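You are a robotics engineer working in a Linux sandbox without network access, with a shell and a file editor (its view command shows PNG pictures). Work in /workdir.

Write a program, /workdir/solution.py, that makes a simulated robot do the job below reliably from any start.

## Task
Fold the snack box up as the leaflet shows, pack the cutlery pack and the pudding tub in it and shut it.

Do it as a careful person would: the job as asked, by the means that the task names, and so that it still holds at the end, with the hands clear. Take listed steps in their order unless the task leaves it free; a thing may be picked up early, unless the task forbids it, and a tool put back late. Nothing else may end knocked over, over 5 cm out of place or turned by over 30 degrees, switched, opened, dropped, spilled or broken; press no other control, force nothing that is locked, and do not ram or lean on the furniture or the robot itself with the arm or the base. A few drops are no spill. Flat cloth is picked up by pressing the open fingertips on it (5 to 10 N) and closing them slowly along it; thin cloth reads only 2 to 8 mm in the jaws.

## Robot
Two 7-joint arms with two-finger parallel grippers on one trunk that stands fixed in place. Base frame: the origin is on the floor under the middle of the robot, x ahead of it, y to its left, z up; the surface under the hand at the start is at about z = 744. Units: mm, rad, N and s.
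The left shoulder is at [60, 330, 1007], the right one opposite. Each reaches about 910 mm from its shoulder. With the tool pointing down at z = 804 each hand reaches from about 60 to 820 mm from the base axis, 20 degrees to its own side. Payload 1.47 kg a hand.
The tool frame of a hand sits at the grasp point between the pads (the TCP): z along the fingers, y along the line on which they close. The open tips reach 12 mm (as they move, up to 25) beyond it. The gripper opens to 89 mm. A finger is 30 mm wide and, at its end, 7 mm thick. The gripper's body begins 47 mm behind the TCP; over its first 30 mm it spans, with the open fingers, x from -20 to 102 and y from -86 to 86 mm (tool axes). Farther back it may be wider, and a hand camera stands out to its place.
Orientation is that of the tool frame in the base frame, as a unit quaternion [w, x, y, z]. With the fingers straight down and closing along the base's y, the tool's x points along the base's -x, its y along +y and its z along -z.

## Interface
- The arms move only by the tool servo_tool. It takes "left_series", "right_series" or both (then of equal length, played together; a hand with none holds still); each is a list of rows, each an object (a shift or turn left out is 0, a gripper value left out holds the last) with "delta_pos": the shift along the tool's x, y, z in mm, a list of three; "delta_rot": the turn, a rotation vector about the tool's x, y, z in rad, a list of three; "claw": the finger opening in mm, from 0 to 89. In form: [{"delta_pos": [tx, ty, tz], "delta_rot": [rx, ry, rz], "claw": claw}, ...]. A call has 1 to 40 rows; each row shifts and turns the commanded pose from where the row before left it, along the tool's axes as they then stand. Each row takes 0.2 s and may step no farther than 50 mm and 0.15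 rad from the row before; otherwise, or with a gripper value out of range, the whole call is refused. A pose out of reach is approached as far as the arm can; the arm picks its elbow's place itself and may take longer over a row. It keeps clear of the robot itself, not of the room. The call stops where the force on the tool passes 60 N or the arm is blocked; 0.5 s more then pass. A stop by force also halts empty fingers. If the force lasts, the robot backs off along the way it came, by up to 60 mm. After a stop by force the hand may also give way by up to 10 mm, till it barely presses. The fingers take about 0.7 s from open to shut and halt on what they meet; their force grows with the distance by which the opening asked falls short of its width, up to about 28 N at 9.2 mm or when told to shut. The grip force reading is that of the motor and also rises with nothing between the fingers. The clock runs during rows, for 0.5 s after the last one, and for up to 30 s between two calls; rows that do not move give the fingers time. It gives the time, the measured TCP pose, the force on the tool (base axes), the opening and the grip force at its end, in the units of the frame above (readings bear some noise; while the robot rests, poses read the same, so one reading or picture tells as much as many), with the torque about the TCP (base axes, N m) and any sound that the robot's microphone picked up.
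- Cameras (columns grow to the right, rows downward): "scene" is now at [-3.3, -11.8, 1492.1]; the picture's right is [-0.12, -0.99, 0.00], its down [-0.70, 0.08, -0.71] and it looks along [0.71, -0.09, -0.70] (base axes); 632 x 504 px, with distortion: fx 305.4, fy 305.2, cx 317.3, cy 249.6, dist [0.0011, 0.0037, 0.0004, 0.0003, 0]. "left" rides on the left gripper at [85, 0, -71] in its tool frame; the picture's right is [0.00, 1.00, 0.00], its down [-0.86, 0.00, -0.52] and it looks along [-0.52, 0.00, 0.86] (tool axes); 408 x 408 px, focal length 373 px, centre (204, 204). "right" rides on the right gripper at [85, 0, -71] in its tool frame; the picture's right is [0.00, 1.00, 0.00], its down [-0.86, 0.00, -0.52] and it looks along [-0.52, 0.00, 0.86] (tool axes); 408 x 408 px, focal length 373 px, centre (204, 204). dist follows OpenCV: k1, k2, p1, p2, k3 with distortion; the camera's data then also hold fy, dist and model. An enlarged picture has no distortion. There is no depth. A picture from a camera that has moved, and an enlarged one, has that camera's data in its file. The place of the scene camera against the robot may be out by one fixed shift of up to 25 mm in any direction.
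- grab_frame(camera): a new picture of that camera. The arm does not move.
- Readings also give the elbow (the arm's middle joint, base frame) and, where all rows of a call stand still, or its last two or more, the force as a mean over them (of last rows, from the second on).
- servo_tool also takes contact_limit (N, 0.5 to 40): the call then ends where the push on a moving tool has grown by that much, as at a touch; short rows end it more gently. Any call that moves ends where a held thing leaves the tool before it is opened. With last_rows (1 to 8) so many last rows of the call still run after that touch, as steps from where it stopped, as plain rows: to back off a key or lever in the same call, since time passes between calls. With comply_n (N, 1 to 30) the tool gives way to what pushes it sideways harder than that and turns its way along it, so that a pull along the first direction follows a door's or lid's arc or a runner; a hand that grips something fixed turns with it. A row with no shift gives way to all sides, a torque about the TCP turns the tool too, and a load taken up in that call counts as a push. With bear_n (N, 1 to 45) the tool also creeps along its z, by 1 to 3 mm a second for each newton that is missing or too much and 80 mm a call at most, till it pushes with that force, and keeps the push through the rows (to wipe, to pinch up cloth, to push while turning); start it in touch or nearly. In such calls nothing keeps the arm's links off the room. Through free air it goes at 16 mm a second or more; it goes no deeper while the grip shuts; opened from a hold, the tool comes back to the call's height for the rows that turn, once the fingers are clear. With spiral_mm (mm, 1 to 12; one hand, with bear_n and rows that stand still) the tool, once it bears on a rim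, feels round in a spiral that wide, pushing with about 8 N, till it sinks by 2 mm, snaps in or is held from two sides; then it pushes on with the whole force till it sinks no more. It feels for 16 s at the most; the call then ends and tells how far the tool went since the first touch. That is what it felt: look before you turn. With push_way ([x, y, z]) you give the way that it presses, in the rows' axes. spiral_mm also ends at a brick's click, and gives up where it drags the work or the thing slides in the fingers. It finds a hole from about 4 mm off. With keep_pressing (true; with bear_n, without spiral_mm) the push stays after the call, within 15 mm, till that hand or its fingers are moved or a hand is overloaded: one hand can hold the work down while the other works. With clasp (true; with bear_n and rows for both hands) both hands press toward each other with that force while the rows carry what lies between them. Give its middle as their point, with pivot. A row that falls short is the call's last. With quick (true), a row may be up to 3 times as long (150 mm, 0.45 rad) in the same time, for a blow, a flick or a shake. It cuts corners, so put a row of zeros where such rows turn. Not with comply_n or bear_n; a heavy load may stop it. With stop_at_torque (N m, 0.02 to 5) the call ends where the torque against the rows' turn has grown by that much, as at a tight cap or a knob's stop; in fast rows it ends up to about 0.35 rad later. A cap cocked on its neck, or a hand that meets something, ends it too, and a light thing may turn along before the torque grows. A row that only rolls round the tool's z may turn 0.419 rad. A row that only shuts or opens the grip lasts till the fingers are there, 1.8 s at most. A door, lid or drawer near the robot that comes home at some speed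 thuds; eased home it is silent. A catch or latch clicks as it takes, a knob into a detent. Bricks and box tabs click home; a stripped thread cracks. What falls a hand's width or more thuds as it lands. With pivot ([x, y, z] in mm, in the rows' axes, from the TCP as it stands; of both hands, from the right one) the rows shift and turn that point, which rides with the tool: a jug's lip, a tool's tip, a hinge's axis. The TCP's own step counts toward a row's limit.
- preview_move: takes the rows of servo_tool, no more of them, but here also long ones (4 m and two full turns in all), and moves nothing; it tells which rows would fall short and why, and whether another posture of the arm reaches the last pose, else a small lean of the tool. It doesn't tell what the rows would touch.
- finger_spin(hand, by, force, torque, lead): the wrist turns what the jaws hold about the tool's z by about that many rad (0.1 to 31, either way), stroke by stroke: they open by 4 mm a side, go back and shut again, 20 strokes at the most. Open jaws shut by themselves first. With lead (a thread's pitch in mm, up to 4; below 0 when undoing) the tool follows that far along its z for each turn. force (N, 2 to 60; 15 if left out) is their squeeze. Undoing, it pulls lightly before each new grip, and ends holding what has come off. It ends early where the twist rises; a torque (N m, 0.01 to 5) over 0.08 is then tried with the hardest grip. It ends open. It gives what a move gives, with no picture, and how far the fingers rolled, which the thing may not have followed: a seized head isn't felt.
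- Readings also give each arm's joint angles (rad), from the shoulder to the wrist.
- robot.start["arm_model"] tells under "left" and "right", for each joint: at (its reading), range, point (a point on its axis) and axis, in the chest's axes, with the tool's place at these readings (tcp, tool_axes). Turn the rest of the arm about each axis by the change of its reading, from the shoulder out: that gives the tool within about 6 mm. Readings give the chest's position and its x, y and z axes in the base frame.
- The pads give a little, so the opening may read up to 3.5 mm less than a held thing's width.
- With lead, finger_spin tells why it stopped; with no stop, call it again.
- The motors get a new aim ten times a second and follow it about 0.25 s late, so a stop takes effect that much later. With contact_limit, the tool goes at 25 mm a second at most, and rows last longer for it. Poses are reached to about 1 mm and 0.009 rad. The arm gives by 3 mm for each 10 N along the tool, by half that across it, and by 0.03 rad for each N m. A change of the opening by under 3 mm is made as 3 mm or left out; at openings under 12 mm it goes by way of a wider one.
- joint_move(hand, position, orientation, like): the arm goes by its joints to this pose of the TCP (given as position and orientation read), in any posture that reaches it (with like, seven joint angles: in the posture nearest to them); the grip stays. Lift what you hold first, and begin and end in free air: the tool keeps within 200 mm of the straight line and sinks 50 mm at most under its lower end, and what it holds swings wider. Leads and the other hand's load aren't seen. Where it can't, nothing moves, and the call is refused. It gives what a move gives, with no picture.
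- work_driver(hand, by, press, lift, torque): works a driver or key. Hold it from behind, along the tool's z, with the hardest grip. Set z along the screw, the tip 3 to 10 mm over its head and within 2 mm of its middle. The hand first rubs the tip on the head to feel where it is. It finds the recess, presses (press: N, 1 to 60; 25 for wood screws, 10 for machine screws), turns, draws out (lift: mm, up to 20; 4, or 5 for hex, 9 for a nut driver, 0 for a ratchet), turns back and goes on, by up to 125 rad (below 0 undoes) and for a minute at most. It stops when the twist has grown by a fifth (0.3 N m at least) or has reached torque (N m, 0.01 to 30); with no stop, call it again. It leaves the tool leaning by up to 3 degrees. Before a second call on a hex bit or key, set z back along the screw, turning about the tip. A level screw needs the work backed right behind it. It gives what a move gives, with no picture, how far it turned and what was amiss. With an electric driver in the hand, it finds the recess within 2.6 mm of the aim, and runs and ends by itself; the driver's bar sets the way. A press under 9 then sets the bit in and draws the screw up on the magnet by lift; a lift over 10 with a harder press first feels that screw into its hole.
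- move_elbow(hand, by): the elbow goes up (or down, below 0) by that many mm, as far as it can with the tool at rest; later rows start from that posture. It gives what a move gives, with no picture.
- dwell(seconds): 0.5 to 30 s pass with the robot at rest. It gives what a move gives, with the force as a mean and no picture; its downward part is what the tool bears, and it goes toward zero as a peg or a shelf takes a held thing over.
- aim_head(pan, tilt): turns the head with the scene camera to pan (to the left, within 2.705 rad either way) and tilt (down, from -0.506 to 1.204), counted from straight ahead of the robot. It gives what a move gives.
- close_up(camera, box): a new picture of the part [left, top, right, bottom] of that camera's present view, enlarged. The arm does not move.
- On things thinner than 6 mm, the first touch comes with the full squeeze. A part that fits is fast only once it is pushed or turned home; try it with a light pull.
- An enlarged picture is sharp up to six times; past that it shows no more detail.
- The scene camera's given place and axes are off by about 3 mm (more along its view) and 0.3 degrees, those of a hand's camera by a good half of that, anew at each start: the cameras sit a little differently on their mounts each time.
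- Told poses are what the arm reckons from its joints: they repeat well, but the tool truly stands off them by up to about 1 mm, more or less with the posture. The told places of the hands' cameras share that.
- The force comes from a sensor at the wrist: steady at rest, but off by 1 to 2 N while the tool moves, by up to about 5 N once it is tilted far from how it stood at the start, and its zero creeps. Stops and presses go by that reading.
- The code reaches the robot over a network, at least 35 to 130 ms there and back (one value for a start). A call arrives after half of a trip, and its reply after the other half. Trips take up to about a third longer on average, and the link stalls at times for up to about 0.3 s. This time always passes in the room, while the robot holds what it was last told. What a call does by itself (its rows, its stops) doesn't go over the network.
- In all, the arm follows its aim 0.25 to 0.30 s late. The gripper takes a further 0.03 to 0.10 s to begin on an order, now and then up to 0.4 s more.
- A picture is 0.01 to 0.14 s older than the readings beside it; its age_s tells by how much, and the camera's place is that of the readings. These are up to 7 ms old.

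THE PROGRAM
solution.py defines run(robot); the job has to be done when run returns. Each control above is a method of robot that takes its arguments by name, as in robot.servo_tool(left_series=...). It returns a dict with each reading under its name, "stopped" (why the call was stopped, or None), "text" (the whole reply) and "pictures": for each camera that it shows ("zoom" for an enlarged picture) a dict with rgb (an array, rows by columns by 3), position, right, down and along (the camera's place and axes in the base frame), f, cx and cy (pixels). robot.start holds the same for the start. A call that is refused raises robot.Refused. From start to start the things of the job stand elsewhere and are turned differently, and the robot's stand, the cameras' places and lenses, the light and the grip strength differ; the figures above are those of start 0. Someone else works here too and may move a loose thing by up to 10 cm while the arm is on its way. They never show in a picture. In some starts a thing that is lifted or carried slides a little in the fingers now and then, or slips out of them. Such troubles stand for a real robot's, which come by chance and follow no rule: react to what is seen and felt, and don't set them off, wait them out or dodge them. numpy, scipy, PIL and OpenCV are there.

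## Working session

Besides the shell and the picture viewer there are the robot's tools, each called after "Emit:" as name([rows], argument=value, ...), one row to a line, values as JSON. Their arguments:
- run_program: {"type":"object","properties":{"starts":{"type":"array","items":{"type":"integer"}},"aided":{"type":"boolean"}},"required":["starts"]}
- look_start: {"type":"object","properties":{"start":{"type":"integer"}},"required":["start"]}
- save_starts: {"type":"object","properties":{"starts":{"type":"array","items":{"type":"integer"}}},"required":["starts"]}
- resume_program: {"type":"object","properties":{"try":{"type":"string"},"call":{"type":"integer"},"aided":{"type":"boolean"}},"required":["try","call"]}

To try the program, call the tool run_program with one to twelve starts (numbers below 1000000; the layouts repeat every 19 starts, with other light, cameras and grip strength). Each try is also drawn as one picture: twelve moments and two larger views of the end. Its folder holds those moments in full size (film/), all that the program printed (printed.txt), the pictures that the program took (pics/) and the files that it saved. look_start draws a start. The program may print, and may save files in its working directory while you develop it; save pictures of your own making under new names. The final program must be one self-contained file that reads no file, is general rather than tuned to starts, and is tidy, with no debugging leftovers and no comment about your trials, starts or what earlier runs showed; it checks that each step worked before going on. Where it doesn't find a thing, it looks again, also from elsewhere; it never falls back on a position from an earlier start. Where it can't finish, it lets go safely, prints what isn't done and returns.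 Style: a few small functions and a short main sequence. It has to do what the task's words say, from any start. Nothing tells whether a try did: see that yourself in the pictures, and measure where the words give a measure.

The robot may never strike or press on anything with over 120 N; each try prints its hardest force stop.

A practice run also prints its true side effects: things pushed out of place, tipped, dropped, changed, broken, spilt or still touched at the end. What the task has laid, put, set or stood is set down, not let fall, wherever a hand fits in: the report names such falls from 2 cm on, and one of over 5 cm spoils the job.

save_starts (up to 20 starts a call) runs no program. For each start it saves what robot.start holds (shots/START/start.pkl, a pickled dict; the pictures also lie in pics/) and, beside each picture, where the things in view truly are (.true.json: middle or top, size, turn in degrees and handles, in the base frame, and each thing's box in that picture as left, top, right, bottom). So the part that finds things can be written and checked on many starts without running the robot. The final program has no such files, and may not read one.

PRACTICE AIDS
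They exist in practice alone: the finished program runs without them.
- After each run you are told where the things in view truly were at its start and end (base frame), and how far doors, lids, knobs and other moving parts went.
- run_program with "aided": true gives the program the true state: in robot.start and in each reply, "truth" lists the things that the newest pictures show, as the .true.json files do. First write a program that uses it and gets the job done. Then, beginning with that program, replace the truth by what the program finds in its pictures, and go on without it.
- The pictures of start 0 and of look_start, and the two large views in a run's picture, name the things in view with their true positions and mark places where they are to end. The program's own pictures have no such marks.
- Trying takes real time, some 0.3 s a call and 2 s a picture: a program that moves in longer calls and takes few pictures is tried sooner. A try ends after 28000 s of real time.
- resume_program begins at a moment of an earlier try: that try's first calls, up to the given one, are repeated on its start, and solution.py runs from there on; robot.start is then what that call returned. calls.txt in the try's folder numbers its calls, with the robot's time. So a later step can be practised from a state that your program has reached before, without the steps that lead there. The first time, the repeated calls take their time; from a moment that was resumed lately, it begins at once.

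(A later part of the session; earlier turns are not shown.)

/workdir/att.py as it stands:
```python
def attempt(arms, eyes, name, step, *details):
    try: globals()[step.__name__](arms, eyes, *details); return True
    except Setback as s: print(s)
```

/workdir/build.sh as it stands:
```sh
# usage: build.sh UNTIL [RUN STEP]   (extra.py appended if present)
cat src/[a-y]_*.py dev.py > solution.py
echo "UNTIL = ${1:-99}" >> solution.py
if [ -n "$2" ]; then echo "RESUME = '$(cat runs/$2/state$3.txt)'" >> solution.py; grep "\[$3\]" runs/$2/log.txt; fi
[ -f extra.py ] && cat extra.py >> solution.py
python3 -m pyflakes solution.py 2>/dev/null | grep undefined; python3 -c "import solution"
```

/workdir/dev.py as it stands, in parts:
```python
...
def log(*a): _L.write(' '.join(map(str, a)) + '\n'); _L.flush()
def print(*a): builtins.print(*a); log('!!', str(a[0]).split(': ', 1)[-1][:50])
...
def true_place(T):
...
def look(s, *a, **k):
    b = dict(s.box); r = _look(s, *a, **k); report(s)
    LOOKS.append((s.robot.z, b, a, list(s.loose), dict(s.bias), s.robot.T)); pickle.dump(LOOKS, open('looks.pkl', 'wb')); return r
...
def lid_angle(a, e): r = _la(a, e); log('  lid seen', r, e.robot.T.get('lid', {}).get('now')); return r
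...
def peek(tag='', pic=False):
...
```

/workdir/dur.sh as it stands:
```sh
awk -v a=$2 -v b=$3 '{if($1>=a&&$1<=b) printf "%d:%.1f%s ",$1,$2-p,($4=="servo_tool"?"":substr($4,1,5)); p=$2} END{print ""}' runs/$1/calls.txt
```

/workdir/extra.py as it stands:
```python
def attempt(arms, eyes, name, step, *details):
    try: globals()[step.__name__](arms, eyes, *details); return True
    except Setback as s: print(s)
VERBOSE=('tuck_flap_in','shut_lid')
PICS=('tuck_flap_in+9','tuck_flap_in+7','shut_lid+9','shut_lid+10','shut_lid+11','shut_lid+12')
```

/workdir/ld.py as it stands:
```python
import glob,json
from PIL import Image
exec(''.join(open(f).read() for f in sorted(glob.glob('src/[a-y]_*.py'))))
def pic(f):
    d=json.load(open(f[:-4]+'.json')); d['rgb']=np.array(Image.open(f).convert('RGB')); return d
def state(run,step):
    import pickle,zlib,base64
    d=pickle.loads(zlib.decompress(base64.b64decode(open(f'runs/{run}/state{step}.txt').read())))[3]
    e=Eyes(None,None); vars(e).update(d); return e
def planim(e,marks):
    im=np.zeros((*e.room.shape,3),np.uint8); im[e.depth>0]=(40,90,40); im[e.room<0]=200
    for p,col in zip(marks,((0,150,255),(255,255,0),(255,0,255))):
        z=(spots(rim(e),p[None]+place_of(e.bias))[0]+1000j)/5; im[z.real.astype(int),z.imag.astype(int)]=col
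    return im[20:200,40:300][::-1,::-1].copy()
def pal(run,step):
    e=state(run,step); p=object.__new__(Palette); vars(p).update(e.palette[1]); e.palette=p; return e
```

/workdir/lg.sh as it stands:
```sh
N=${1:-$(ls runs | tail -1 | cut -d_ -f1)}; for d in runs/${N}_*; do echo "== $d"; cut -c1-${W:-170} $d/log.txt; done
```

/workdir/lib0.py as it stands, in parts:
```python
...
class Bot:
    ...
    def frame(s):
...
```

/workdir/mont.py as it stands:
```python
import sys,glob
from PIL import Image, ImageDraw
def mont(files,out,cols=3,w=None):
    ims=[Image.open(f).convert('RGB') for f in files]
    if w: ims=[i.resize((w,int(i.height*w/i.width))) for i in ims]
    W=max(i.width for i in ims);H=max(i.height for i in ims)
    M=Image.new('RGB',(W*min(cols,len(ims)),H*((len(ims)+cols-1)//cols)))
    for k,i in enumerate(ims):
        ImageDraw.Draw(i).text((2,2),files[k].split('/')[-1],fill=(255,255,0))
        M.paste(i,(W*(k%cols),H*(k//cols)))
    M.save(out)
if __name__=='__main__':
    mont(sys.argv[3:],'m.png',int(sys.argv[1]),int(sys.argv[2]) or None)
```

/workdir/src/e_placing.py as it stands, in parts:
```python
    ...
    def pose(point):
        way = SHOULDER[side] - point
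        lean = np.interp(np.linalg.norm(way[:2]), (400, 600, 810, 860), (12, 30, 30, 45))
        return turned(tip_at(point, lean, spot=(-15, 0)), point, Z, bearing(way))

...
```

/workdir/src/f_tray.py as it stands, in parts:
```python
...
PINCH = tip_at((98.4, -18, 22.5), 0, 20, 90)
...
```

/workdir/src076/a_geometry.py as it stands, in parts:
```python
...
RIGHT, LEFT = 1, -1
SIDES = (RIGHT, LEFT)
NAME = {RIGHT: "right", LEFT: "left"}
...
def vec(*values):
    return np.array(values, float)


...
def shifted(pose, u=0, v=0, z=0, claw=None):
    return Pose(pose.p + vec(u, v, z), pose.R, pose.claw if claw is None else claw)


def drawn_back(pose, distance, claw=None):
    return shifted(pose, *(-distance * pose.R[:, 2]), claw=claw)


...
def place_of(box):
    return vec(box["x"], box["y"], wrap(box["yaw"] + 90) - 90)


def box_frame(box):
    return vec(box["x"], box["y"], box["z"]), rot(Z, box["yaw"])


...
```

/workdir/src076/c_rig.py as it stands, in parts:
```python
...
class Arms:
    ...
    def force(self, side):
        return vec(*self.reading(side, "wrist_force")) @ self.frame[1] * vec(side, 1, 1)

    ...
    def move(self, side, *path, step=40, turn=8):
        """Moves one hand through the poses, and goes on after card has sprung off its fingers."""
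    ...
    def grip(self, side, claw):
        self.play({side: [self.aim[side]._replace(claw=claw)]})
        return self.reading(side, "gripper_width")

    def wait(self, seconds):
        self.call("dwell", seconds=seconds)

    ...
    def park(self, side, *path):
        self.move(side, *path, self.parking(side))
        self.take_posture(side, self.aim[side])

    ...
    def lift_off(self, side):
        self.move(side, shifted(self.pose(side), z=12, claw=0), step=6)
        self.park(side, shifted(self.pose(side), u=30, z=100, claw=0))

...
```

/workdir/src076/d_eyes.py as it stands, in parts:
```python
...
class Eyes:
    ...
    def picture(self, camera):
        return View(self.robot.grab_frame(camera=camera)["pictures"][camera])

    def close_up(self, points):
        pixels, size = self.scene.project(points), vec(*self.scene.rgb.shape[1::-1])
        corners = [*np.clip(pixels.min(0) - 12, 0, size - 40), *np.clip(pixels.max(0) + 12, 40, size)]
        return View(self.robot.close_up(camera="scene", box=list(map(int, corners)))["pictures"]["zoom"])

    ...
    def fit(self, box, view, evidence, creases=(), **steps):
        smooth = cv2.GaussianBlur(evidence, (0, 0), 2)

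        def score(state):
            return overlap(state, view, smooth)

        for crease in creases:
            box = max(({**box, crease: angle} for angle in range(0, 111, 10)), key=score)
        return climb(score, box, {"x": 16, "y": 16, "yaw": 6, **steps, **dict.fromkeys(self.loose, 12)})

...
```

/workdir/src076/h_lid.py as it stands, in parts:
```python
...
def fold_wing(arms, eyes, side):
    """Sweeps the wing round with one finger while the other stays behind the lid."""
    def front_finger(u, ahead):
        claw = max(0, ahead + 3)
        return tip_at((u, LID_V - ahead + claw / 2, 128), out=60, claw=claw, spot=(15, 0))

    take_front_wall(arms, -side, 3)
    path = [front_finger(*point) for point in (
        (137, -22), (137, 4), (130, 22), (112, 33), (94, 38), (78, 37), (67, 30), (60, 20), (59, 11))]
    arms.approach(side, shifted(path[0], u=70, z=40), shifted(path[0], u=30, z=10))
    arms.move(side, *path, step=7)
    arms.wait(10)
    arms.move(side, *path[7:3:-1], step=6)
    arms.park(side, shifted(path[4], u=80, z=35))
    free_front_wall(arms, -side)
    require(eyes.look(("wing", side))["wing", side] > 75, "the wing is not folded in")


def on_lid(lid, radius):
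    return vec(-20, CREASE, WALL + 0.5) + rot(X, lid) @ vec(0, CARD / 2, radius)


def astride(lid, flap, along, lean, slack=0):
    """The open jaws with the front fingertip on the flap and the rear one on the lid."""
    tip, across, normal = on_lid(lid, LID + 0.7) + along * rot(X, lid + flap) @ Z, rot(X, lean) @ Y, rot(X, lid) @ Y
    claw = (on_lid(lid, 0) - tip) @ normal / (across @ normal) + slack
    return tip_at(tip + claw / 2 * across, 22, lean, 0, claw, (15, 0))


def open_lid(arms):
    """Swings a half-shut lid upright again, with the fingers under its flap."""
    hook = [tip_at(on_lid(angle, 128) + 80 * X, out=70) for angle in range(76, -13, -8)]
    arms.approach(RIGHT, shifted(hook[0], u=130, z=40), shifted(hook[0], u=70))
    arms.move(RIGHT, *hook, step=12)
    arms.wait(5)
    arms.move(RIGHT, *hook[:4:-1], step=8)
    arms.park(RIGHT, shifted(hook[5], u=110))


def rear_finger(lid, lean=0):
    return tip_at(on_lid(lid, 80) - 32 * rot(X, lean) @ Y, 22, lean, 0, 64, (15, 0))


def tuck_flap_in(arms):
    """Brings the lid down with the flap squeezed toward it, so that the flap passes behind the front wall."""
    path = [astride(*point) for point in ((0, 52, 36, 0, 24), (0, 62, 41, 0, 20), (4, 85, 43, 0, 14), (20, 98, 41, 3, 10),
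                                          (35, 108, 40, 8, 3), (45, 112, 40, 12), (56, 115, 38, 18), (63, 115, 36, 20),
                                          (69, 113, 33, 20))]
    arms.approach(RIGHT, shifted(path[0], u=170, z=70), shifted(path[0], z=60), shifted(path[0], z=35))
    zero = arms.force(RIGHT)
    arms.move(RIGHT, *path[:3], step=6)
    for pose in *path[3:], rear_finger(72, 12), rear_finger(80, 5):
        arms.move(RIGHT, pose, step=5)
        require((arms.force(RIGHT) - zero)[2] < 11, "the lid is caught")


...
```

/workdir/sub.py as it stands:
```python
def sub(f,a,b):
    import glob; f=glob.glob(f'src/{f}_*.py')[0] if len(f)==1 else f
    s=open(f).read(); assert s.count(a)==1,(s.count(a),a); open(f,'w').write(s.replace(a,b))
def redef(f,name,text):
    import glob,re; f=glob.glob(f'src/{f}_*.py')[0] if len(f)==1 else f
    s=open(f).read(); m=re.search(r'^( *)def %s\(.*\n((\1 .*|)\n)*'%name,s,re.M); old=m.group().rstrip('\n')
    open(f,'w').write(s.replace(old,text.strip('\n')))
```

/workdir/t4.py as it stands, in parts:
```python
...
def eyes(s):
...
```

Emit:
resume_program(try="081_start7", call=367, aided=true)

```text
start 7: the program ran to its end; ended at 891 s after 42 calls; force stops 0; side effects: none; picture: runs/082_start7/film.png
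truly, at the start (base frame, mm): snack box middle [558.0, -281.0, 737.0], turned -85.0 degrees; cutlery pack middle [785.0, -23.0, 753.0], turned 151.0 degrees; snack box inside top [562.0, -280.0, 738.0], turned -85.0 degrees; pudding tub middle [649.0, -35.0, 763.0], turned 62.0 degrees; snack box left inner wall middle [540.0, -83.0, 737.0], turned to 0.0 degrees (shut 90.0, open 0.0); snack box left wall top middle [543.0, -116.0, 737.0], turned to 0.0 degrees (shut 90.0, open 0.0); snack box left front ear middle [459.0, -165.0, 737.0], turned to -0.0 degrees (shut 90.0, open 0.0); snack box left outer wall middle [546.0, -149.0, 737.0], turned to -0.1 degrees (shut 90.0, open 0.0); snack box front wall middle [469.0, -289.0, 737.0], turned to -0.0 degrees (shut 90.0, open 0.0); snack box right front ear middle [481.0, -413.0, 737.0], turned to 0.0 degrees (shut 90.0, open 0.0); snack box left back ear middle [634.0, -149.0, 737.0], turned to -0.0 degrees (shut 90.0, open 0.0); snack box right outer wall middle [570.0, -412.0, 737.0], turned to 0.0 degrees (shut 90.0, open 0.0); snack box right wall top middle [573.0, -445.0, 737.0], turned to -0.0 degrees (shut 90.0, open 0.0); white kitchen board middle [735.0, -42.0, 741.0], turned 62.0 degrees; snack box right inner wall middle [576.0, -478.0, 737.0], turned to -0.0 degrees (shut 90.0, open 0.0); snack box right back ear middle [657.0, -397.0, 737.0], turned to -0.0 degrees (shut 90.0, open 0.0)
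truly, at the end (base frame, mm): snack box middle [474.0, -305.0, 737.0], turned -98.0 degrees; cutlery pack middle [509.0, -309.0, 746.0], turned 83.0 degrees; pudding tub middle [468.0, -304.0, 756.0], turned 73.0 degrees; snack box right wall top middle [460.0, -403.0, 799.0], turned to 89.0 degrees (shut 90.0, open 0.0); snack box left wall top middle [488.0, -207.0, 799.0], turned to 88.5 degrees (shut 90.0, open 0.0); snack box right outer wall middle [459.0, -405.0, 768.0], turned to 89.6 degrees (shut 90.0, open 0.0); snack box right inner wall middle [460.0, -400.0, 769.0], turned to 90.4 degrees (shut 90.0, open 0.0); snack box left front ear middle [455.0, -203.0, 767.0], turned to 89.5 degrees (shut 90.0, open 0.0); snack box left outer wall middle [488.0, -205.0, 768.0], turned to 89.6 degrees (shut 90.0, open 0.0); snack box right lid wing middle [460.0, -394.0, 774.0], turned to 96.0 degrees (shut 90.0, open 0.0); snack box left inner wall middle [487.0, -210.0, 769.0], turned to 90.9 degrees (shut 90.0, open 0.0); snack box left lid wing middle [486.0, -216.0, 774.0], turned to 96.0 degrees (shut 90.0, open 0.0); snack box left back ear middle [519.0, -212.0, 766.0], turned to 89.5 degrees (shut 90.0, open 0.0); white kitchen board middle [702.0, -51.0, 740.0], turned 49.0 degrees; snack box lid middle [474.0, -305.0, 797.0], turned to 90.9 degrees (shut 90.0, open 0.0); snack box front wall middle [415.0, -297.0, 768.0], turned to 89.3 degrees (shut 90.0, open 0.0)
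truly, parts that move: snack box left inner wall turns from 90 (shut) to 0 (open) degrees: 0 at the start, -0.4 to 106 on the way, 90.9 at the end; snack box left wall top turns from 90 (shut) to 0 (open) degrees: 0 at the start, -0.4 to 103.4 on the way, 88.5 at the end; snack box left front ear turns from 90 (shut) to 0 (open) degrees: -0 at the start, -18.6 to 159.1 on the way, 89.5 at the end; snack box left outer wall turns from 90 (shut) to 0 (open) degrees: -0.1 at the start, -2.1 to 90.5 on the way, 89.6 at the end; snack box front wall turns from 90 (shut) to 0 (open) degrees: -0 at the start, -0 to 146 on the way, 89.3 at the end; snack box right front ear turns from 90 (shut) to 0 (open) degrees: 0 at the start, -18.6 to 156.8 on the way, 89.5 at the end; snack box left back ear turns from 90 (shut) to 0 (open) degrees: -0 at the start, -24.2 to 155.8 on the way, 89.5 at the end; snack box right outer wall turns from 90 (shut) to 0 (open) degrees: 0 at the start, 0 to 90.4 on the way, 89.6 at the end
```

```bash
cd /workdir && W=200 sh lg.sh | sed -E 's/ [LR](o|t|i|fe|be)=[0-9-]+//g' | tail -22
```

```text
   #375 +2 l@110.7,-13.7,62.8 w0.0/23N r F0.1,0.0,0.4 l F0.6,-1.6,10.7
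   #376 +5 r@-34.4,57.3,240.5 w52.1/0N r F0.0,-0.1,0.3 l F0.5,-1.8,10.6
   #377 +7 r@-33.1,37.2,184.2 w56.1/0N r F0.7,-0.0,1.0 l F0.4,-1.6,10.5 lid=6 flap=82
   #379 +9 r@-33.9,9.3,158.8 w52.1/0N r F0.5,-0.0,1.1 l F0.4,-1.6,10.6 lid=13 flap=101
   #381 +9 r@-33.0,-9.0,134.5 w45.5/2N r F0.0,0.6,2.0 l F0.6,-1.9,10.8 lid=31 flap=108
   #383 +9 r@-32.7,-17.5,118.3 w43.2/2N r F0.2,-1.0,2.6 l F0.7,-1.9,10.9 lid=43 flap=112
   #385 +9 r@-33.3,-23.6,102.6 w43.9/2N r F0.4,-2.0,2.8 l F0.1,-1.5,10.5 lid=54 flap=114
   #387 +9 r@-32.9,-25.8,93.2 w43.9/2N r F0.0,-1.0,2.5 l F0.5,-1.7,10.7 lid=62
   #389 +9 r@-32.6,-27.8,85.8 w47.2/1N r F0.0,-0.9,1.7 l F0.4,-1.7,10.6 lid=67 flap=111
   #391 +9 r@-33.0,-49.8,87.2 w64.4/1N r F0.7,1.0,1.5 l F0.4,-1.7,10.6 lid=69 flap=103
   #393 +9 r@-33.6,-52.1,80.3 w64.0/0N r F0.3,0.0,0.3 l F0.2,-1.4,10.5 lid=78 flap=99
   #395 +9 r@-32.9,-51.3,65.0 w64.7/1N r F0.0,0.4,5.7 l F0.3,-1.5,10.8 lid=91 flap=89
   #397 +10 r F0.1,0.8,5.7 l F0.2,-1.4,10.7
   #399 +11 r@-33.5,-53.2,77.4 w64.0/0N r F-0.1,-0.0,0.2 l F0.5,-1.8,11.1
   #401 +12 r@6.8,-52.8,187.8 w64.0/0N r F-0.2,0.7,0.3 l F0.2,-1.2,10.7
   #403 +13 l@110.8,-13.5,75.0 w0.0/23N r F0.3,0.2,0.3 l F-0.3,-0.8,0.1
   #404 +13 l@290.5,-40.3,199.4 w30.0/0N r F-0.0,0.3,0.2 l F-0.0,-1.0,-0.1
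   #405 +13 r F-0.1,0.1,0.1 l F0.1,-1.0,-0.1
  lid seen 88.0 90.9
   #408 +15 r@286.9,-20.8,200.8 w30.0/0N r F-0.2,0.2,0.0 l F-0.0,-0.9,0.2
   #409 +15 r F0.2,0.2,0.3 l F-0.1,-1.0,0.1
END #409 t=890
```

```bash
cd /workdir && sh dur.sh 081_start7 367 398; cat att.py - > extra.py <<'E'
def shut_lid(arms,eyes):
    arms.aim[RIGHT]=arms.aim[RIGHT]._replace(claw=64)
    peek('s',1); eyes.picture('left')
    arms.move(RIGHT, rear_finger(87), rear_finger(95), step=2.5); peek('95',1)
    arms.wait(15)
    arms.move(RIGHT, rear_finger(84), step=1.5); peek('84',1)
    arms.move(RIGHT, shifted(rear_finger(84), u=40, z=110)); peek('off',1)
    arms.lift_off(LEFT); peek('L',1)
    arms.wait(10); peek('w',1)
E
sh build.sh 18 081_start7 18
```

```text
367:0.3close 368:0.1close 369:0.3close 370:4.2 371:1.2 372:1.1 373:1.0 374:0.8 375:0.8 376:0.8 377:4.6 378:3.0 379:2.2 380:2.1 381:1.4 382:1.4 383:1.2 384:1.5 385:1.5 386:1.0 387:2.2 388:15.6dwell 389:2.8 390:1.2 391:1.4 392:4.2 393:0.9joint 394:1.8 395:0.1grab_ 396:3.4 397:0.8joint 398:1.1 
#367 t=826 [18] shut the lid
```

Emit:
resume_program(try="081_start7", call=386, aided=true)

```text
start 7: the program ran to its end; ended at 896 s after 15 calls; force stops 0; side effects: none; picture: runs/083_start7/film.png
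truly, at the start (base frame, mm): snack box middle [558.0, -281.0, 737.0], turned -85.0 degrees; cutlery pack middle [785.0, -23.0, 753.0], turned 151.0 degrees; snack box inside top [562.0, -280.0, 738.0], turned -85.0 degrees; pudding tub middle [649.0, -35.0, 763.0], turned 62.0 degrees; snack box left inner wall middle [540.0, -83.0, 737.0], turned to 0.0 degrees (shut 90.0, open 0.0); snack box left wall top middle [543.0, -116.0, 737.0], turned to 0.0 degrees (shut 90.0, open 0.0); snack box left front ear middle [459.0, -165.0, 737.0], turned to -0.0 degrees (shut 90.0, open 0.0); snack box left outer wall middle [546.0, -149.0, 737.0], turned to -0.1 degrees (shut 90.0, open 0.0); snack box front wall middle [469.0, -289.0, 737.0], turned to -0.0 degrees (shut 90.0, open 0.0); snack box right front ear middle [481.0, -413.0, 737.0], turned to 0.0 degrees (shut 90.0, open 0.0); snack box left back ear middle [634.0, -149.0, 737.0], turned to -0.0 degrees (shut 90.0, open 0.0); snack box right outer wall middle [570.0, -412.0, 737.0], turned to 0.0 degrees (shut 90.0, open 0.0); snack box right wall top middle [573.0, -445.0, 737.0], turned to -0.0 degrees (shut 90.0, open 0.0); white kitchen board middle [735.0, -42.0, 741.0], turned 62.0 degrees; snack box right inner wall middle [576.0, -478.0, 737.0], turned to -0.0 degrees (shut 90.0, open 0.0); snack box right back ear middle [657.0, -397.0, 737.0], turned to -0.0 degrees (shut 90.0, open 0.0)
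truly, at the end (base frame, mm): snack box middle [474.0, -305.0, 737.0], turned -98.0 degrees; cutlery pack middle [509.0, -309.0, 746.0], turned 83.0 degrees; snack box tuck flap middle [409.0, -296.0, 851.0], turned to 53.5 degrees (shut 90.0, open 0.0); snack box lid middle [483.0, -306.0, 830.0], turned to 55.9 degrees (shut 90.0, open 0.0); snack box left lid wing middle [482.0, -215.0, 811.0], turned to 95.9 degrees (shut 90.0, open 0.0); snack box front wall middle [416.0, -297.0, 768.0], turned to 90.6 degrees (shut 90.0, open 0.0); snack box left wall top middle [488.0, -207.0, 799.0], turned to 88.5 degrees (shut 90.0, open 0.0); snack box right outer wall middle [459.0, -405.0, 768.0], turned to 89.6 degrees (shut 90.0, open 0.0); snack box back wall middle [531.0, -313.0, 768.0], turned to 91.1 degrees (shut 90.0, open 0.0); snack box left front ear middle [456.0, -203.0, 766.0], turned to 89.5 degrees (shut 90.0, open 0.0); snack box left outer wall middle [488.0, -205.0, 768.0], turned to 89.6 degrees (shut 90.0, open 0.0); white kitchen board middle [702.0, -51.0, 740.0], turned 49.0 degrees
truly, parts that move: snack box left inner wall turns from 90 (shut) to 0 (open) degrees: 0 at the start, 0 to 0 on the way, 0 at the end; snack box left wall top turns from 90 (shut) to 0 (open) degrees: 0 at the start, 0 to 88.5 on the way, 88.5 at the end; snack box left front ear turns from 90 (shut) to 0 (open) degrees: -0 at the start, -0 to 89.6 on the way, 89.5 at the end; snack box left outer wall turns from 90 (shut) to 0 (open) degrees: -0.1 at the start, -0.1 to 90.4 on the way, 89.6 at the end; snack box front wall turns from 90 (shut) to 0 (open) degrees: -0 at the start, -0 to 91.2 on the way, 90.6 at the end; snack box right front ear turns from 90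 (shut) to 0 (open) degrees: 0 at the start, 0 to 0 on the way, 0 at the end; snack box left back ear turns from 90 (shut) to 0 (open) degrees: -0 at the start, -0 to -0 on the way, -0 at the end; snack box right outer wall turns from 90 (shut) to 0 (open) degrees: 0 at the start, 0 to 89.6 on the way, 89.6 at the end
```

```bash
cd /workdir && W=300 sh lg.sh | sed -E 's/ [LR](o|t|i|fe|be)=[0-9-]+//g' | tail -22; python3 mont.py 4 330 $(ls runs/083*/pics/*.png | grep -v 000_ | sed -n '1p;2p;3p;5p')
```

```text
== runs/083_start7
#367 t=0 [18] shut the lid
   s r F0.0,-0.3,1.3 l F0.3,-1.3,11.2 front=89 back=91 lid=78 flap=66 Rw=96 Lw=96
   95 r F-1.0,2.9,10.2 l F-0.2,-0.5,10.7 lid=88 flap=56
   84 r F-0.0,0.1,0.6 l F0.2,-0.9,10.7 lid=83 flap=53
   off r F0.2,0.5,0.1 l F-0.1,-0.3,10.5 lid=56
   L r F-0.1,0.2,0.3 l F0.3,-0.8,0.3
   w r F-0.0,0.2,0.1 l F0.1,-0.7,0.3
END #382 t=896
```

View /workdir/m.png

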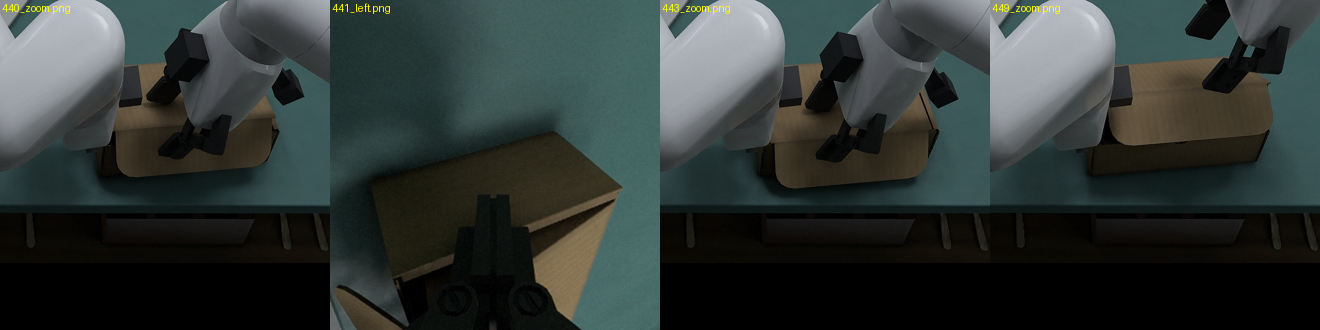

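```bash
cd /workdir && python3 - <<'E'
from ld import *
for p in ((56,115,38,18),(63,115,36,20),(69,113,33,20),(72,110,27,14),(75,106,21,8),(77,103,17,5)):
    q=astride(*p); L=math.sqrt(55 ** 2 - (q.claw / 2 - 9) ** 2) - 29.8
    t=[q.p+q.R@vec(15,s*q.claw/2,L) for s in (1,-1)]; print(p,round(q.claw,1),np.round(t,0).tolist(),round(np.linalg.norm((t[1]-on_lid(0,0))[1:])))
from sub import *
sub('h','''                                          (69, 113, 33, 20))]''','''                                          (69, 113, 33, 20), (72, 110, 27, 14), (76, 104, 20, 7))]''')
sub('h','''rear_finger(72, 12), rear_finger(80, 5):''','''rear_finger(82, 5):''')
E
cat att.py - > extra.py <<'E'
VERBOSE=('tuck_flap_in','open_lid')
PICS=('tuck_flap_in+9','tuck_flap_in+7','tuck_flap_in+5','open_lid+4','open_lid+3','open_lid+6','open_lid+7')
_sl=shut_lid
def shut_lid(arms,eyes):
    arms.aim[RIGHT]=arms.aim[RIGHT]._replace(claw=64)
    arms.move(RIGHT, rear_finger(87), rear_finger(95), step=2.5)
    arms.wait(15)
    arms.move(RIGHT, rear_finger(84), step=1.5)
    arms.move(RIGHT, shifted(rear_finger(84), u=40, z=110))
    arms.lift_off(LEFT); lid_angle(arms,eyes); arms.park(RIGHT); eyes.look()
    _sl(arms,eyes)
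E
sh build.sh 18 081_start7 18
```

```text
(56, 115, 38, 18) 43.7 [[-20.0, -42.0, 90.0], [-20.0, -1.0, 104.0]] 73
(63, 115, 36, 20) 44.6 [[-20.0, -45.0, 80.0], [-20.0, -3.0, 95.0]] 70
(69, 113, 33, 20) 46.3 [[-20.0, -47.0, 72.0], [-20.0, -4.0, 87.0]] 68
(72, 110, 27, 14) 47.9 [[-20.0, -50.0, 72.0], [-20.0, -3.0, 84.0]] 66
(75, 106, 21, 8) 51.7 [[-20.0, -52.0, 72.0], [-20.0, -1.0, 79.0]] 62
(77, 103, 17, 5) 53.6 [[-20.0, -53.0, 72.0], [-20.0, 0.0, 77.0]] 61
#367 t=826 [18] shut the lid
```

Emit:
resume_program(try="081_start7", call=386, aided=true)

```text
start 7: the program ran to its end; ended at 989 s after 69 calls; force stops 0; side effects: none; picture: runs/084_start7/film.png
truly, at the start (base frame, mm): snack box middle [558.0, -281.0, 737.0], turned -85.0 degrees; cutlery pack middle [785.0, -23.0, 753.0], turned 151.0 degrees; snack box inside top [562.0, -280.0, 738.0], turned -85.0 degrees; pudding tub middle [649.0, -35.0, 763.0], turned 62.0 degrees; snack box left inner wall middle [540.0, -83.0, 737.0], turned to 0.0 degrees (shut 90.0, open 0.0); snack box left wall top middle [543.0, -116.0, 737.0], turned to 0.0 degrees (shut 90.0, open 0.0); snack box left front ear middle [459.0, -165.0, 737.0], turned to -0.0 degrees (shut 90.0, open 0.0); snack box left outer wall middle [546.0, -149.0, 737.0], turned to -0.1 degrees (shut 90.0, open 0.0); snack box front wall middle [469.0, -289.0, 737.0], turned to -0.0 degrees (shut 90.0, open 0.0); snack box right front ear middle [481.0, -413.0, 737.0], turned to 0.0 degrees (shut 90.0, open 0.0); snack box left back ear middle [634.0, -149.0, 737.0], turned to -0.0 degrees (shut 90.0, open 0.0); snack box right outer wall middle [570.0, -412.0, 737.0], turned to 0.0 degrees (shut 90.0, open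 0.0); snack box right wall top middle [573.0, -445.0, 737.0], turned to -0.0 degrees (shut 90.0, open 0.0); white kitchen board middle [735.0, -42.0, 741.0], turned 62.0 degrees; snack box right inner wall middle [576.0, -478.0, 737.0], turned to -0.0 degrees (shut 90.0, open 0.0); snack box right back ear middle [657.0, -397.0, 737.0], turned to -0.0 degrees (shut 90.0, open 0.0)
truly, at the end (base frame, mm): snack box middle [505.0, -312.0, 737.0], turned -98.0 degrees; cutlery pack middle [541.0, -315.0, 746.0], turned 85.0 degrees; snack box inside top [509.0, -312.0, 738.0], turned -98.0 degrees; pudding tub middle [494.0, -308.0, 756.0], turned 75.0 degrees; snack box right lid wing middle [488.0, -400.0, 811.0], turned to 95.9 degrees (shut 90.0, open 0.0); snack box right wall top middle [491.0, -410.0, 799.0], turned to 89.0 degrees (shut 90.0, open 0.0); snack box left lid wing middle [512.0, -222.0, 811.0], turned to 95.8 degrees (shut 90.0, open 0.0); snack box left wall top middle [518.0, -214.0, 799.0], turned to 88.5 degrees (shut 90.0, open 0.0); snack box right outer wall middle [491.0, -412.0, 768.0], turned to 89.6 degrees (shut 90.0, open 0.0); snack box right inner wall middle [492.0, -407.0, 769.0], turned to 90.4 degrees (shut 90.0, open 0.0); snack box left outer wall middle [518.0, -212.0, 768.0], turned to 89.6 degrees (shut 90.0, open 0.0); snack box tuck flap middle [444.0, -303.0, 878.0], turned to -5.7 degrees (shut 90.0, open 0.0); white kitchen board middle [702.0, -51.0, 740.0], turned 49.0 degrees; snack box lid middle [513.0, -313.0, 830.0], turned to 56.4 degrees (shut 90.0, open 0.0); snack box front wall middle [447.0, -304.0, 768.0], turned to 90.5 degrees (shut 90.0, open 0.0); snack box back wall middle [562.0, -319.0, 768.0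], turned to 91.2 degrees (shut 90.0, open 0.0)
truly, parts that move: snack box left inner wall turns from 90 (shut) to 0 (open) degrees: 0 at the start, 0 to 90.8 on the way, 90.8 at the end; snack box left wall top turns from 90 (shut) to 0 (open) degrees: 0 at the start, 0 to 88.5 on the way, 88.5 at the end; snack box left front ear turns from 90 (shut) to 0 (open) degrees: -0 at the start, -0 to 90 on the way, 89.7 at the end; snack box left outer wall turns from 90 (shut) to 0 (open) degrees: -0.1 at the start, -0.1 to 90.4 on the way, 89.6 at the end; snack box front wall turns from 90 (shut) to 0 (open) degrees: -0 at the start, -0 to 91.2 on the way, 90.5 at the end; snack box right front ear turns from 90 (shut) to 0 (open) degrees: 0 at the start, 0 to 0 on the way, 0 at the end; snack box left back ear turns from 90 (shut) to 0 (open) degrees: -0 at the start, -0 to -0 on the way, -0 at the end; snack box right outer wall turns from 90 (shut) to 0 (open) degrees: 0 at the start, 0 to 89.6 on the way, 89.6 at the end
the lid is not shut
```

```bash
cd /workdir && W=300 sh lg.sh | sed -E 's/ [LR](o|t|i|fe|be)=[0-9-]+//g; s/ l F[^ ]+//' | tail -28; ls runs/084*/pics/*.png | wc -l; python3 mont.py 4 330 $(ls runs/084*/pics/*.png | grep -v 000_ | sed -n '4p;5p;6p;9p;10p;11p;13p;16p')
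```

```text
#367 t=0 [18] shut the lid
  lid seen 49.0 55.9
  box 472 -304 -97.8 err -2.3 0.5 0.4 z-0.3 lid=90/56 flap=90/54 Rw=90/96 Lw=90/96
  box 472 -303 -97.9 err -2.3 1.8 0.2 z-0.3 lid=58/56 flap=50/54 Rw=90/96 Lw=90/96
   #387 +3 r@130.6,-66.6,94.9 w0.0/23N r F0.4,0.6,0.1 front=91 back=91 lid=56 flap=54 Rw=96 Lw=96
   #389 +4 r@59.5,86.0,186.9 w0.0/22N r F0.4,-0.1,-0.1 lid=-21 flap=45
   #391 +5 r F0.5,-0.0,-0.4
   #392 +6 r@59.7,-16.3,166.4 w0.0/23N r F0.3,0.3,0.2 lid=-5 flap=53
   #394 +7 r@286.9,-21.4,200.0 w30.0/0N r F-0.2,-0.0,-0.3
   #396 +7 r F0.1,-0.2,0.1
   #398 +5 r@-34.3,57.5,240.1 w52.1/0N r F-0.1,0.1,0.3
   #400 +7 r@-33.3,36.7,185.1 w56.1/0N r F0.2,0.1,1.0 lid=-1 flap=60
   #402 +9 r@-33.3,9.8,160.6 w53.1/3N r F0.1,0.4,3.0 lid=16 flap=44
  stop#404 tuck_flap_in+9 stopped in row 7 (right hand): the held thing left the tool; the commanded pose is now the
   #404 +9 r@-32.2,-10.7,136.5 w45.2/1N r F0.0,-2.2,4.2 back=87 lid=51 flap=4
   #406 +9 l@112.9,-15.3,53.3 w0.0/23N r F0.3,-2.3,4.1
   #408 +9 r@-32.8,-8.9,134.4 w45.5/1N r F2.3,-2.0,4.1 lid=55
   #410 +9 r@-33.0,-16.8,118.4 w45.2/1N r F1.6,-1.3,3.9 lid=69 flap=-5
   #412 +9 r@-33.5,-22.8,101.4 w42.9/1N r F0.5,-1.3,1.8 back=90 lid=66 flap=-15
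   #414 +9 r@-33.6,-25.6,91.5 w43.6/0N r F-0.2,-2.0,1.6 lid=71 flap=-20
   #416 +9 r@-34.0,-27.1,84.8 w47.2/2N r F1.0,-0.8,1.7 lid=74 flap=-22
   #418 +9 r@-34.6,-26.8,82.6 w46.9/0N r F-1.0,-1.7,1.8 lid=77 flap=-33
   #420 +9 r@-34.0,-26.7,79.2 w54.1/1N r F-0.6,-0.8,1.5 lid=80 flap=-40
   #422 +9 r@-34.1,-53.3,76.9 w64.0/0N r F-0.1,-0.0,1.1 lid=83 flap=-6
  stop#426 shut_lid+11 stopped in row 5 (right hand): the held thing left the tool; the commanded pose is now the
  lid seen 41.0 56.4
!! the lid is not shut
GAVE UP
22
```

View /workdir/m.png

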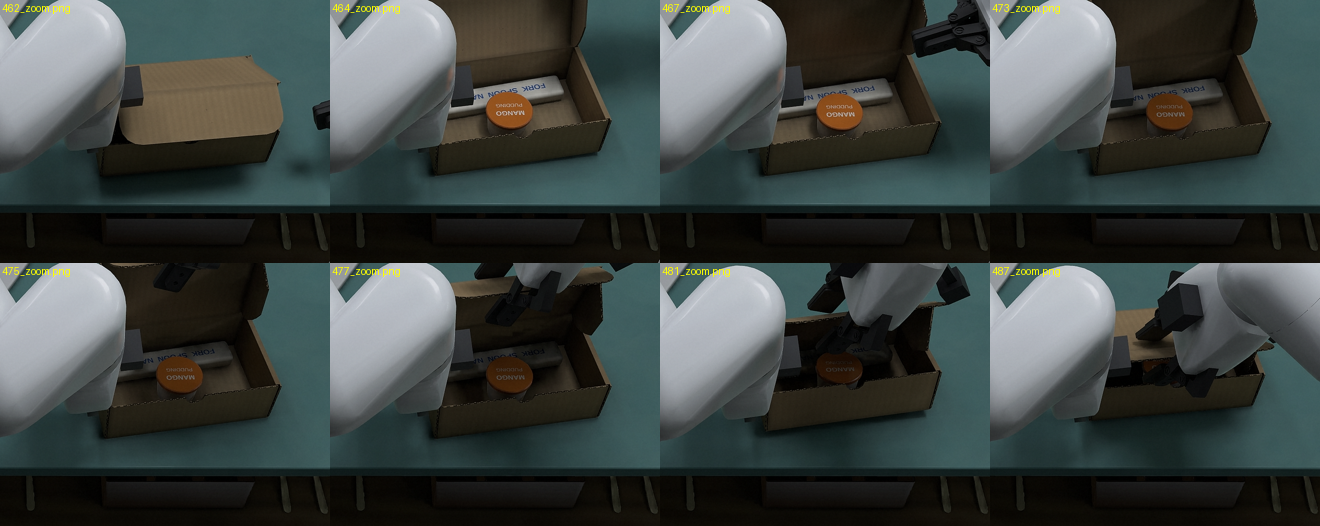

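```bash
cd /workdir && python3 - <<'E'
from sub import *
sub('h','(0, 52, 36, 0, 24), (0, 62, 41, 0, 20), (4, 85, 43, 0, 14), (20, 98, 41, 3, 10)','(0, 52, 34, 0, 24), (0, 62, 36, 0, 22), (2, 88, 39, 0, 18), (20, 98, 40, 3, 10)')
sub('h','range(76, -13, -8)','range(74, -7, -8)')
sub('d','''box = max(({**box, crease: angle} for angle in range(0, 111, 10)), key=score)''','''trials = [{**box, crease: angle} for angle in range(0, 111, 10)]
            box = max(trials, key=lambda state: score(state) - 2 * abs(state[crease] - 90))''')
sub('h','["wing", side] > 75','["wing", side] > 55')
E
sed -i "s/^PICS.*/PICS=('tuck_flap_in+9','tuck_flap_in+7','tuck_flap_in+5')/; s/^VERBOSE.*/VERBOSE=('tuck_flap_in',)/" extra.py; sh build.sh 18 081_start7 18; cat t8.py
```

```text
#367 t=826 [18] shut the lid
from ld import *
import sys,pickle
exec(open('dev.py').read().split('def true_place')[1].split('def report')[0].join(['def true_place','']))
class R:
    def close_up(s,**k): return {'pictures':{'zoom':pic(s.f)}}
def replay(run,steps=9):
    e=state(run,steps); e.robot=e.arms=R()
    for k in('scene','palette'): v=getattr(e,k); o=object.__new__(globals()[v[0]]); vars(o).update(v[1]); setattr(e,k,o)
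    Z_=sorted(glob.glob(f'runs/{run}/pics/*zoom.png'))
    for n,b,cr,loose,bias,T in pickle.load(open(f'runs/{run}/looks.pkl','rb')):
        if n>len(Z_): break
        e.robot.f=Z_[n-1]; e.box=dict(b); e.loose=list(loose); e.bias=bias; yield e,cr,T
if __name__=='__main__':
  M=[]
  for e,cr,T in replay(sys.argv[1]):
    if e.box['inner',1]<80: continue
    b=dict(e.box); o=[]
    for extra in ([],['back'],['back','front']):
        e.box=dict(b); e.loose+=extra; e.look(*cr); o.append((np.round(wrap(place_of(e.box)-true_place(T)),1).tolist(),round(e.box['back']),round(e.box['front'])))
    print(o,[T.get(n,{}).get('now') for n in('back wall','front wall','lid')])
```

Emit:
resume_program(try="081_start7", call=386, aided=true)

```text
start 7: the program ran to its end; ended at 983 s after 58 calls; force stops 0; side effects: none; picture: runs/085_start7/film.png
truly, at the start (base frame, mm): snack box middle [558.0, -281.0, 737.0], turned -85.0 degrees; cutlery pack middle [785.0, -23.0, 753.0], turned 151.0 degrees; snack box inside top [562.0, -280.0, 738.0], turned -85.0 degrees; pudding tub middle [649.0, -35.0, 763.0], turned 62.0 degrees; snack box left inner wall middle [540.0, -83.0, 737.0], turned to 0.0 degrees (shut 90.0, open 0.0); snack box left wall top middle [543.0, -116.0, 737.0], turned to 0.0 degrees (shut 90.0, open 0.0); snack box left front ear middle [459.0, -165.0, 737.0], turned to -0.0 degrees (shut 90.0, open 0.0); snack box left outer wall middle [546.0, -149.0, 737.0], turned to -0.1 degrees (shut 90.0, open 0.0); snack box front wall middle [469.0, -289.0, 737.0], turned to -0.0 degrees (shut 90.0, open 0.0); snack box right front ear middle [481.0, -413.0, 737.0], turned to 0.0 degrees (shut 90.0, open 0.0); snack box left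 back ear middle [634.0, -149.0, 737.0], turned to -0.0 degrees (shut 90.0, open 0.0); snack box right outer wall middle [570.0, -412.0, 737.0], turned to 0.0 degrees (shut 90.0, open 0.0); snack box right wall top middle [573.0, -445.0, 737.0], turned to -0.0 degrees (shut 90.0, open 0.0); white kitchen board middle [735.0, -42.0, 741.0], turned 62.0 degrees; snack box right inner wall middle [576.0, -478.0, 737.0], turned to -0.0 degrees (shut 90.0, open 0.0); snack box right back ear middle [657.0, -397.0, 737.0], turned to -0.0 degrees (shut 90.0, open 0.0)
truly, at the end (base frame, mm): snack box middle [478.0, -308.0, 737.0], turned -96.0 degrees; snack box right wall top middle [468.0, -406.0, 799.0], turned to 89.0 degrees (shut 90.0, open 0.0); snack box left wall top middle [487.0, -209.0, 799.0], turned to 88.5 degrees (shut 90.0, open 0.0); snack box right outer wall middle [467.0, -408.0, 768.0], turned to 89.6 degrees (shut 90.0, open 0.0); snack box right inner wall middle [468.0, -403.0, 769.0], turned to 90.4 degrees (shut 90.0, open 0.0); snack box left outer wall middle [488.0, -207.0, 768.0], turned to 89.6 degrees (shut 90.0, open 0.0); snack box left front ear middle [455.0, -206.0, 767.0], turned to 89.5 degrees (shut 90.0, open 0.0); snack box left lid wing middle [486.0, -218.0, 774.0], turned to 95.9 degrees (shut 90.0, open 0.0); white kitchen board middle [702.0, -51.0, 740.0], turned 49.0 degrees; snack box lid middle [477.0, -308.0, 797.0], turned to 91.0 degrees (shut 90.0, open 0.0); snack box front wall middle [419.0, -302.0, 768.0], turned to 89.3 degrees (shut 90.0, open 0.0); snack box tuck flap middle [421.0, -302.0, 767.0], turned to 88.6 degrees (shut 90.0, open 0.0); snack box back wall middle [535.0, -314.0, 768.0], turned to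 91.1 degrees (shut 90.0, open 0.0)
truly, parts that move: snack box left inner wall turns from 90 (shut) to 0 (open) degrees: 0 at the start, 0 to 90.8 on the way, 90.8 at the end; snack box left wall top turns from 90 (shut) to 0 (open) degrees: 0 at the start, 0 to 88.5 on the way, 88.5 at the end; snack box left front ear turns from 90 (shut) to 0 (open) degrees: -0 at the start, -0 to 90 on the way, 89.5 at the end; snack box left outer wall turns from 90 (shut) to 0 (open) degrees: -0.1 at the start, -0.1 to 90.4 on the way, 89.6 at the end; snack box front wall turns from 90 (shut) to 0 (open) degrees: -0 at the start, -0 to 91.2 on the way, 89.3 at the end; snack box right front ear turns from 90 (shut) to 0 (open) degrees: 0 at the start, 0 to 0 on the way, 0 at the end; snack box left back ear turns from 90 (shut) to 0 (open) degrees: -0 at the start, -0 to -0 on the way, -0 at the end; snack box right outer wall turns from 90 (shut) to 0 (open) degrees: 0 at the start, 0 to 89.6 on the way, 89.6 at the end
```

```bash
cd /workdir && W=300 sh lg.sh | sed -E 's/ [LR](o|t|i|fe|be)=[0-9-]+//g; s/ l F[^ ]+//' | tail -14; sh dur.sh 081_start5 233 270
```

```text
  box 472 -303 -97.9 err -2.3 1.8 0.2 z-0.3 lid=58/56 flap=50/54 Rw=90/96 Lw=90/96
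   #393 +5 r@-33.9,58.0,239.2 w50.8/0N r F-0.2,-0.2,0.0 front=91 back=89 flap=53 Rw=96 Lw=96
   #395 +7 r@-33.3,44.8,183.6 w56.8/0N r F0.2,-0.2,0.7 lid=8 flap=81
   #397 +9 r@-33.2,10.0,159.1 w52.1/0N r F-0.1,-0.6,0.9 lid=26 flap=89
   #399 +9 r@-33.0,-9.0,135.1 w45.9/0N r F-0.4,-0.7,1.1 lid=39 flap=99
   #401 +9 r@-33.2,-17.6,118.5 w43.6/0N r F0.5,-0.8,1.5 lid=47 flap=104
   #403 +9 r@-33.4,-23.5,103.0 w43.6/1N r F-0.3,-1.7,1.5 lid=57 flap=107
   #405 +9 r@-33.0,-26.1,93.1 w43.9/1N r F-0.1,-1.2,1.8 lid=64
   #407 +9 r@-33.6,-27.8,85.9 w46.9/1N r F0.1,-1.7,1.8 lid=68
   #409 +9 r@-33.6,-27.5,84.0 w46.9/2N r F-0.6,-0.9,2.0 lid=72 flap=102
   #411 +9 r@-33.0,-26.0,81.3 w54.5/0N r F-0.2,-0.2,1.8 lid=75
   #413 +9 r@-33.8,-52.2,77.7 w63.7/1N r F0.5,0.6,1.3 back=91 lid=80 flap=98
  lid seen 90 91.0
END #425 t=983
233:0.0close 234:4.4 235:1.4 236:1.2 237:4.7 238:3.8 239:5.5dwell 240:1.8 241:4.8 242:0.8joint 243:0.1close 244:2.4 245:2.0 246:2.8 247:1.4 248:1.4 249:1.6 250:1.6 251:1.0 252:1.0 253:2.0 254:0.8 255:1.0 256:1.8 257:1.2 258:2.1 259:2.4 260:2.6 261:1.4 262:1.0 263:1.0 264:1.0 265:0.8 266:1.6 267:4.2 268:0.8joint 269:3.0 270:2.6 
```

```bash
cd /workdir && cat > pk.py <<'E'
def pk(tag,side=RIGHT):
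    a,e=CUR; e.close_up(box_frame(e.box)[0] + a.frame[1]@vec(110*side,0,20) + 90 * vec(X, Y, -X, -Y, Z)); T=e.robot.T
    log(tag,'w%.1f'%a.pose(side).claw,np.round(a.force(side),1),np.round(a.force(-side),1),*[T.get(NAME[side]+' '+n,T.get(n,{})).get('now') for n in ('outer wall','wall top','inner wall','front ear','back ear','back wall','front wall')],np.round(true_place(T)-place_of(e.box),1))
E
cat att.py pk.py - > extra.py <<'E'
def roll_side(arms,eyes,side):
    for s in SIDES: arms.aim[s]=arms.aim[s]._replace(claw=0)
    pk('s')
    for c in (9,30): arms.grip(side,c); pk(c)
    arms.move(side, drawn_back(PINCH, 90, claw=30), step=15); pk('out')
E
sh build.sh 10 081_start5 10
```

```text
#233 t=580 [10] lock the right wall
```

Emit:
resume_program(try="081_start5", call=255, aided=true)

```text
start 5: the program ran to its end; ended at 633 s after 7 calls; force stops 0; side effects: snack box front is still touched; picture: runs/086_start5/film.png
truly, at the start (base frame, mm): snack box middle [550.0, -377.0, 751.0], turned -106.0 degrees; cutlery pack middle [693.0, 66.0, 766.0], turned -81.0 degrees; snack box inside top [554.0, -379.0, 752.0], turned -106.0 degrees; pudding tub middle [788.0, -32.0, 776.0], turned -169.0 degrees; snack box right front ear middle [432.0, -473.0, 751.0], turned to -0.0 degrees (shut 90.0, open 0.0); snack box right outer wall middle [514.0, -504.0, 751.0], turned to -0.0 degrees (shut 90.0, open 0.0); snack box right wall top middle [505.0, -537.0, 751.0], turned to -0.0 degrees (shut 90.0, open 0.0); snack box front wall middle [464.0, -353.0, 751.0], turned to 0.0 degrees (shut 90.0, open 0.0); snack box right inner wall middle [496.0, -568.0, 751.0], turned to 0.0 degrees (shut 90.0, open 0.0); snack box right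 back ear middle [601.0, -521.0, 751.0], turned to 0.0 degrees (shut 90.0, open 0.0); snack box back wall middle [636.0, -402.0, 751.0], turned to -0.0 degrees (shut 90.0, open 0.0); snack box left front ear middle [500.0, -234.0, 751.0], turned to -0.0 degrees (shut 90.0, open 0.0); snack box left outer wall middle [586.0, -251.0, 751.0], turned to -0.0 degrees (shut 90.0, open 0.0); snack box right lid wing middle [691.0, -538.0, 751.0], turned to 0.0 degrees (shut 90.0, open 0.0); snack box lid middle [721.0, -426.0, 751.0], turned to 0.0 degrees (shut 90.0, open 0.0); snack box left wall top middle [595.0, -218.0, 751.0], turned to 0.0 degrees (shut 90.0, open 0.0)
truly, at the end (base frame, mm): snack box middle [585.0, -237.0, 751.0], turned -96.0 degrees; cutlery pack middle [693.0, 66.0, 766.0], turned -81.0 degrees; snack box inside top [589.0, -237.0, 752.0], turned -96.0 degrees; pudding tub middle [788.0, -32.0, 776.0], turned -169.0 degrees; snack box front wall middle [525.0, -230.0, 782.0], turned to 86.9 degrees (shut 90.0, open 0.0); snack box right inner wall middle [573.0, -347.0, 815.0], turned to 61.3 degrees (shut 90.0, open 0.0); snack box left outer wall middle [599.0, -114.0, 772.0], turned to 43.3 degrees (shut 90.0, open 0.0); snack box right front ear middle [540.0, -331.0, 782.0], turned to 89.5 degrees (shut 90.0, open 0.0); snack box right wall top middle [570.0, -376.0, 802.0], turned to 45.5 degrees (shut 90.0, open 0.0); snack box left wall top middle [602.0, -90.0, 795.0], turned to 1.2 degrees (shut 90.0, open 0.0); snack box right outer wall middle [572.0, -357.0, 775.0], turned to 51.2 degrees (shut 90.0, open 0.0); snack box right lid wing middle [643.0, -360.0, 871.0], turned to 1.9 degrees (shut 90.0, open 0.0); snack box right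 back ear middle [610.0, -340.0, 783.0], turned to 87.5 degrees (shut 90.0, open 0.0); snack box back wall middle [647.0, -244.0, 782.0], turned to 83.5 degrees (shut 90.0, open 0.0); snack box left inner wall middle [604.0, -67.0, 819.0], turned to 1.2 degrees (shut 90.0, open 0.0); snack box lid middle [657.0, -245.0, 870.0], turned to -0.1 degrees (shut 90.0, open 0.0)
truly, parts that move: snack box right front ear turns from 90 (shut) to 0 (open) degrees: -0 at the start, -14 to 156.5 on the way, 89.5 at the end; snack box right outer wall turns from 90 (shut) to 0 (open) degrees: -0 at the start, -0 to 90.8 on the way, 51.2 at the end; snack box right wall top turns from 90 (shut) to 0 (open) degrees: -0 at the start, -0 to 80.9 on the way, 45.5 at the end; snack box front wall turns from 90 (shut) to 0 (open) degrees: 0 at the start, 0 to 144.8 on the way, 86.9 at the end; snack box right inner wall turns from 90 (shut) to 0 (open) degrees: 0 at the start, -0.1 to 107.4 on the way, 61.3 at the end; snack box right back ear turns from 90 (shut) to 0 (open) degrees: 0 at the start, -18 to 156.9 on the way, 87.5 at the end; snack box back wall turns from 90 (shut) to 0 (open) degrees: -0 at the start, -0 to 94.4 on the way, 83.5 at the end; snack box left front ear turns from 90 (shut) to 0 (open) degrees: -0 at the start, -14 to 160.2 on the way, 95.3 at the end
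```

```bash
cd /workdir && W=300 sh lg.sh; python3 mont.py 4 330 $(ls runs/086*/pics/*.png | grep -v 000_ )
```

```text
== runs/086_start5
#233 t=0 [10] lock the right wall
s w6.5 [ 0.9 -2.   5.5] [-0.7 -0.3 -0.2] 90.0 73.0 107.3 89.6 89.6 83.5 87.9 [-0.8  0.8  0.1]
9 w8.8 [-1.1 -0.3  0. ] [-1.1 -0.9 -0.6] 89.7 72.7 105.1 89.5 89.5 83.5 86.9 [-0.8  0.3  0. ]
30 w30.0 [-0.6 -0.2  0.5] [-0.4 -1.1 -0.7] 89.1 70.4 94.9 89.5 89.4 83.5 87.0 [-0.8  0.5  0. ]
out w29.5 [ 0.1 -0.7  0.4] [-0.2 -0.6 -0.6] 51.2 45.5 61.3 89.5 87.5 83.5 86.9 [-0.8  0.5  0. ]
END #240 t=633
```

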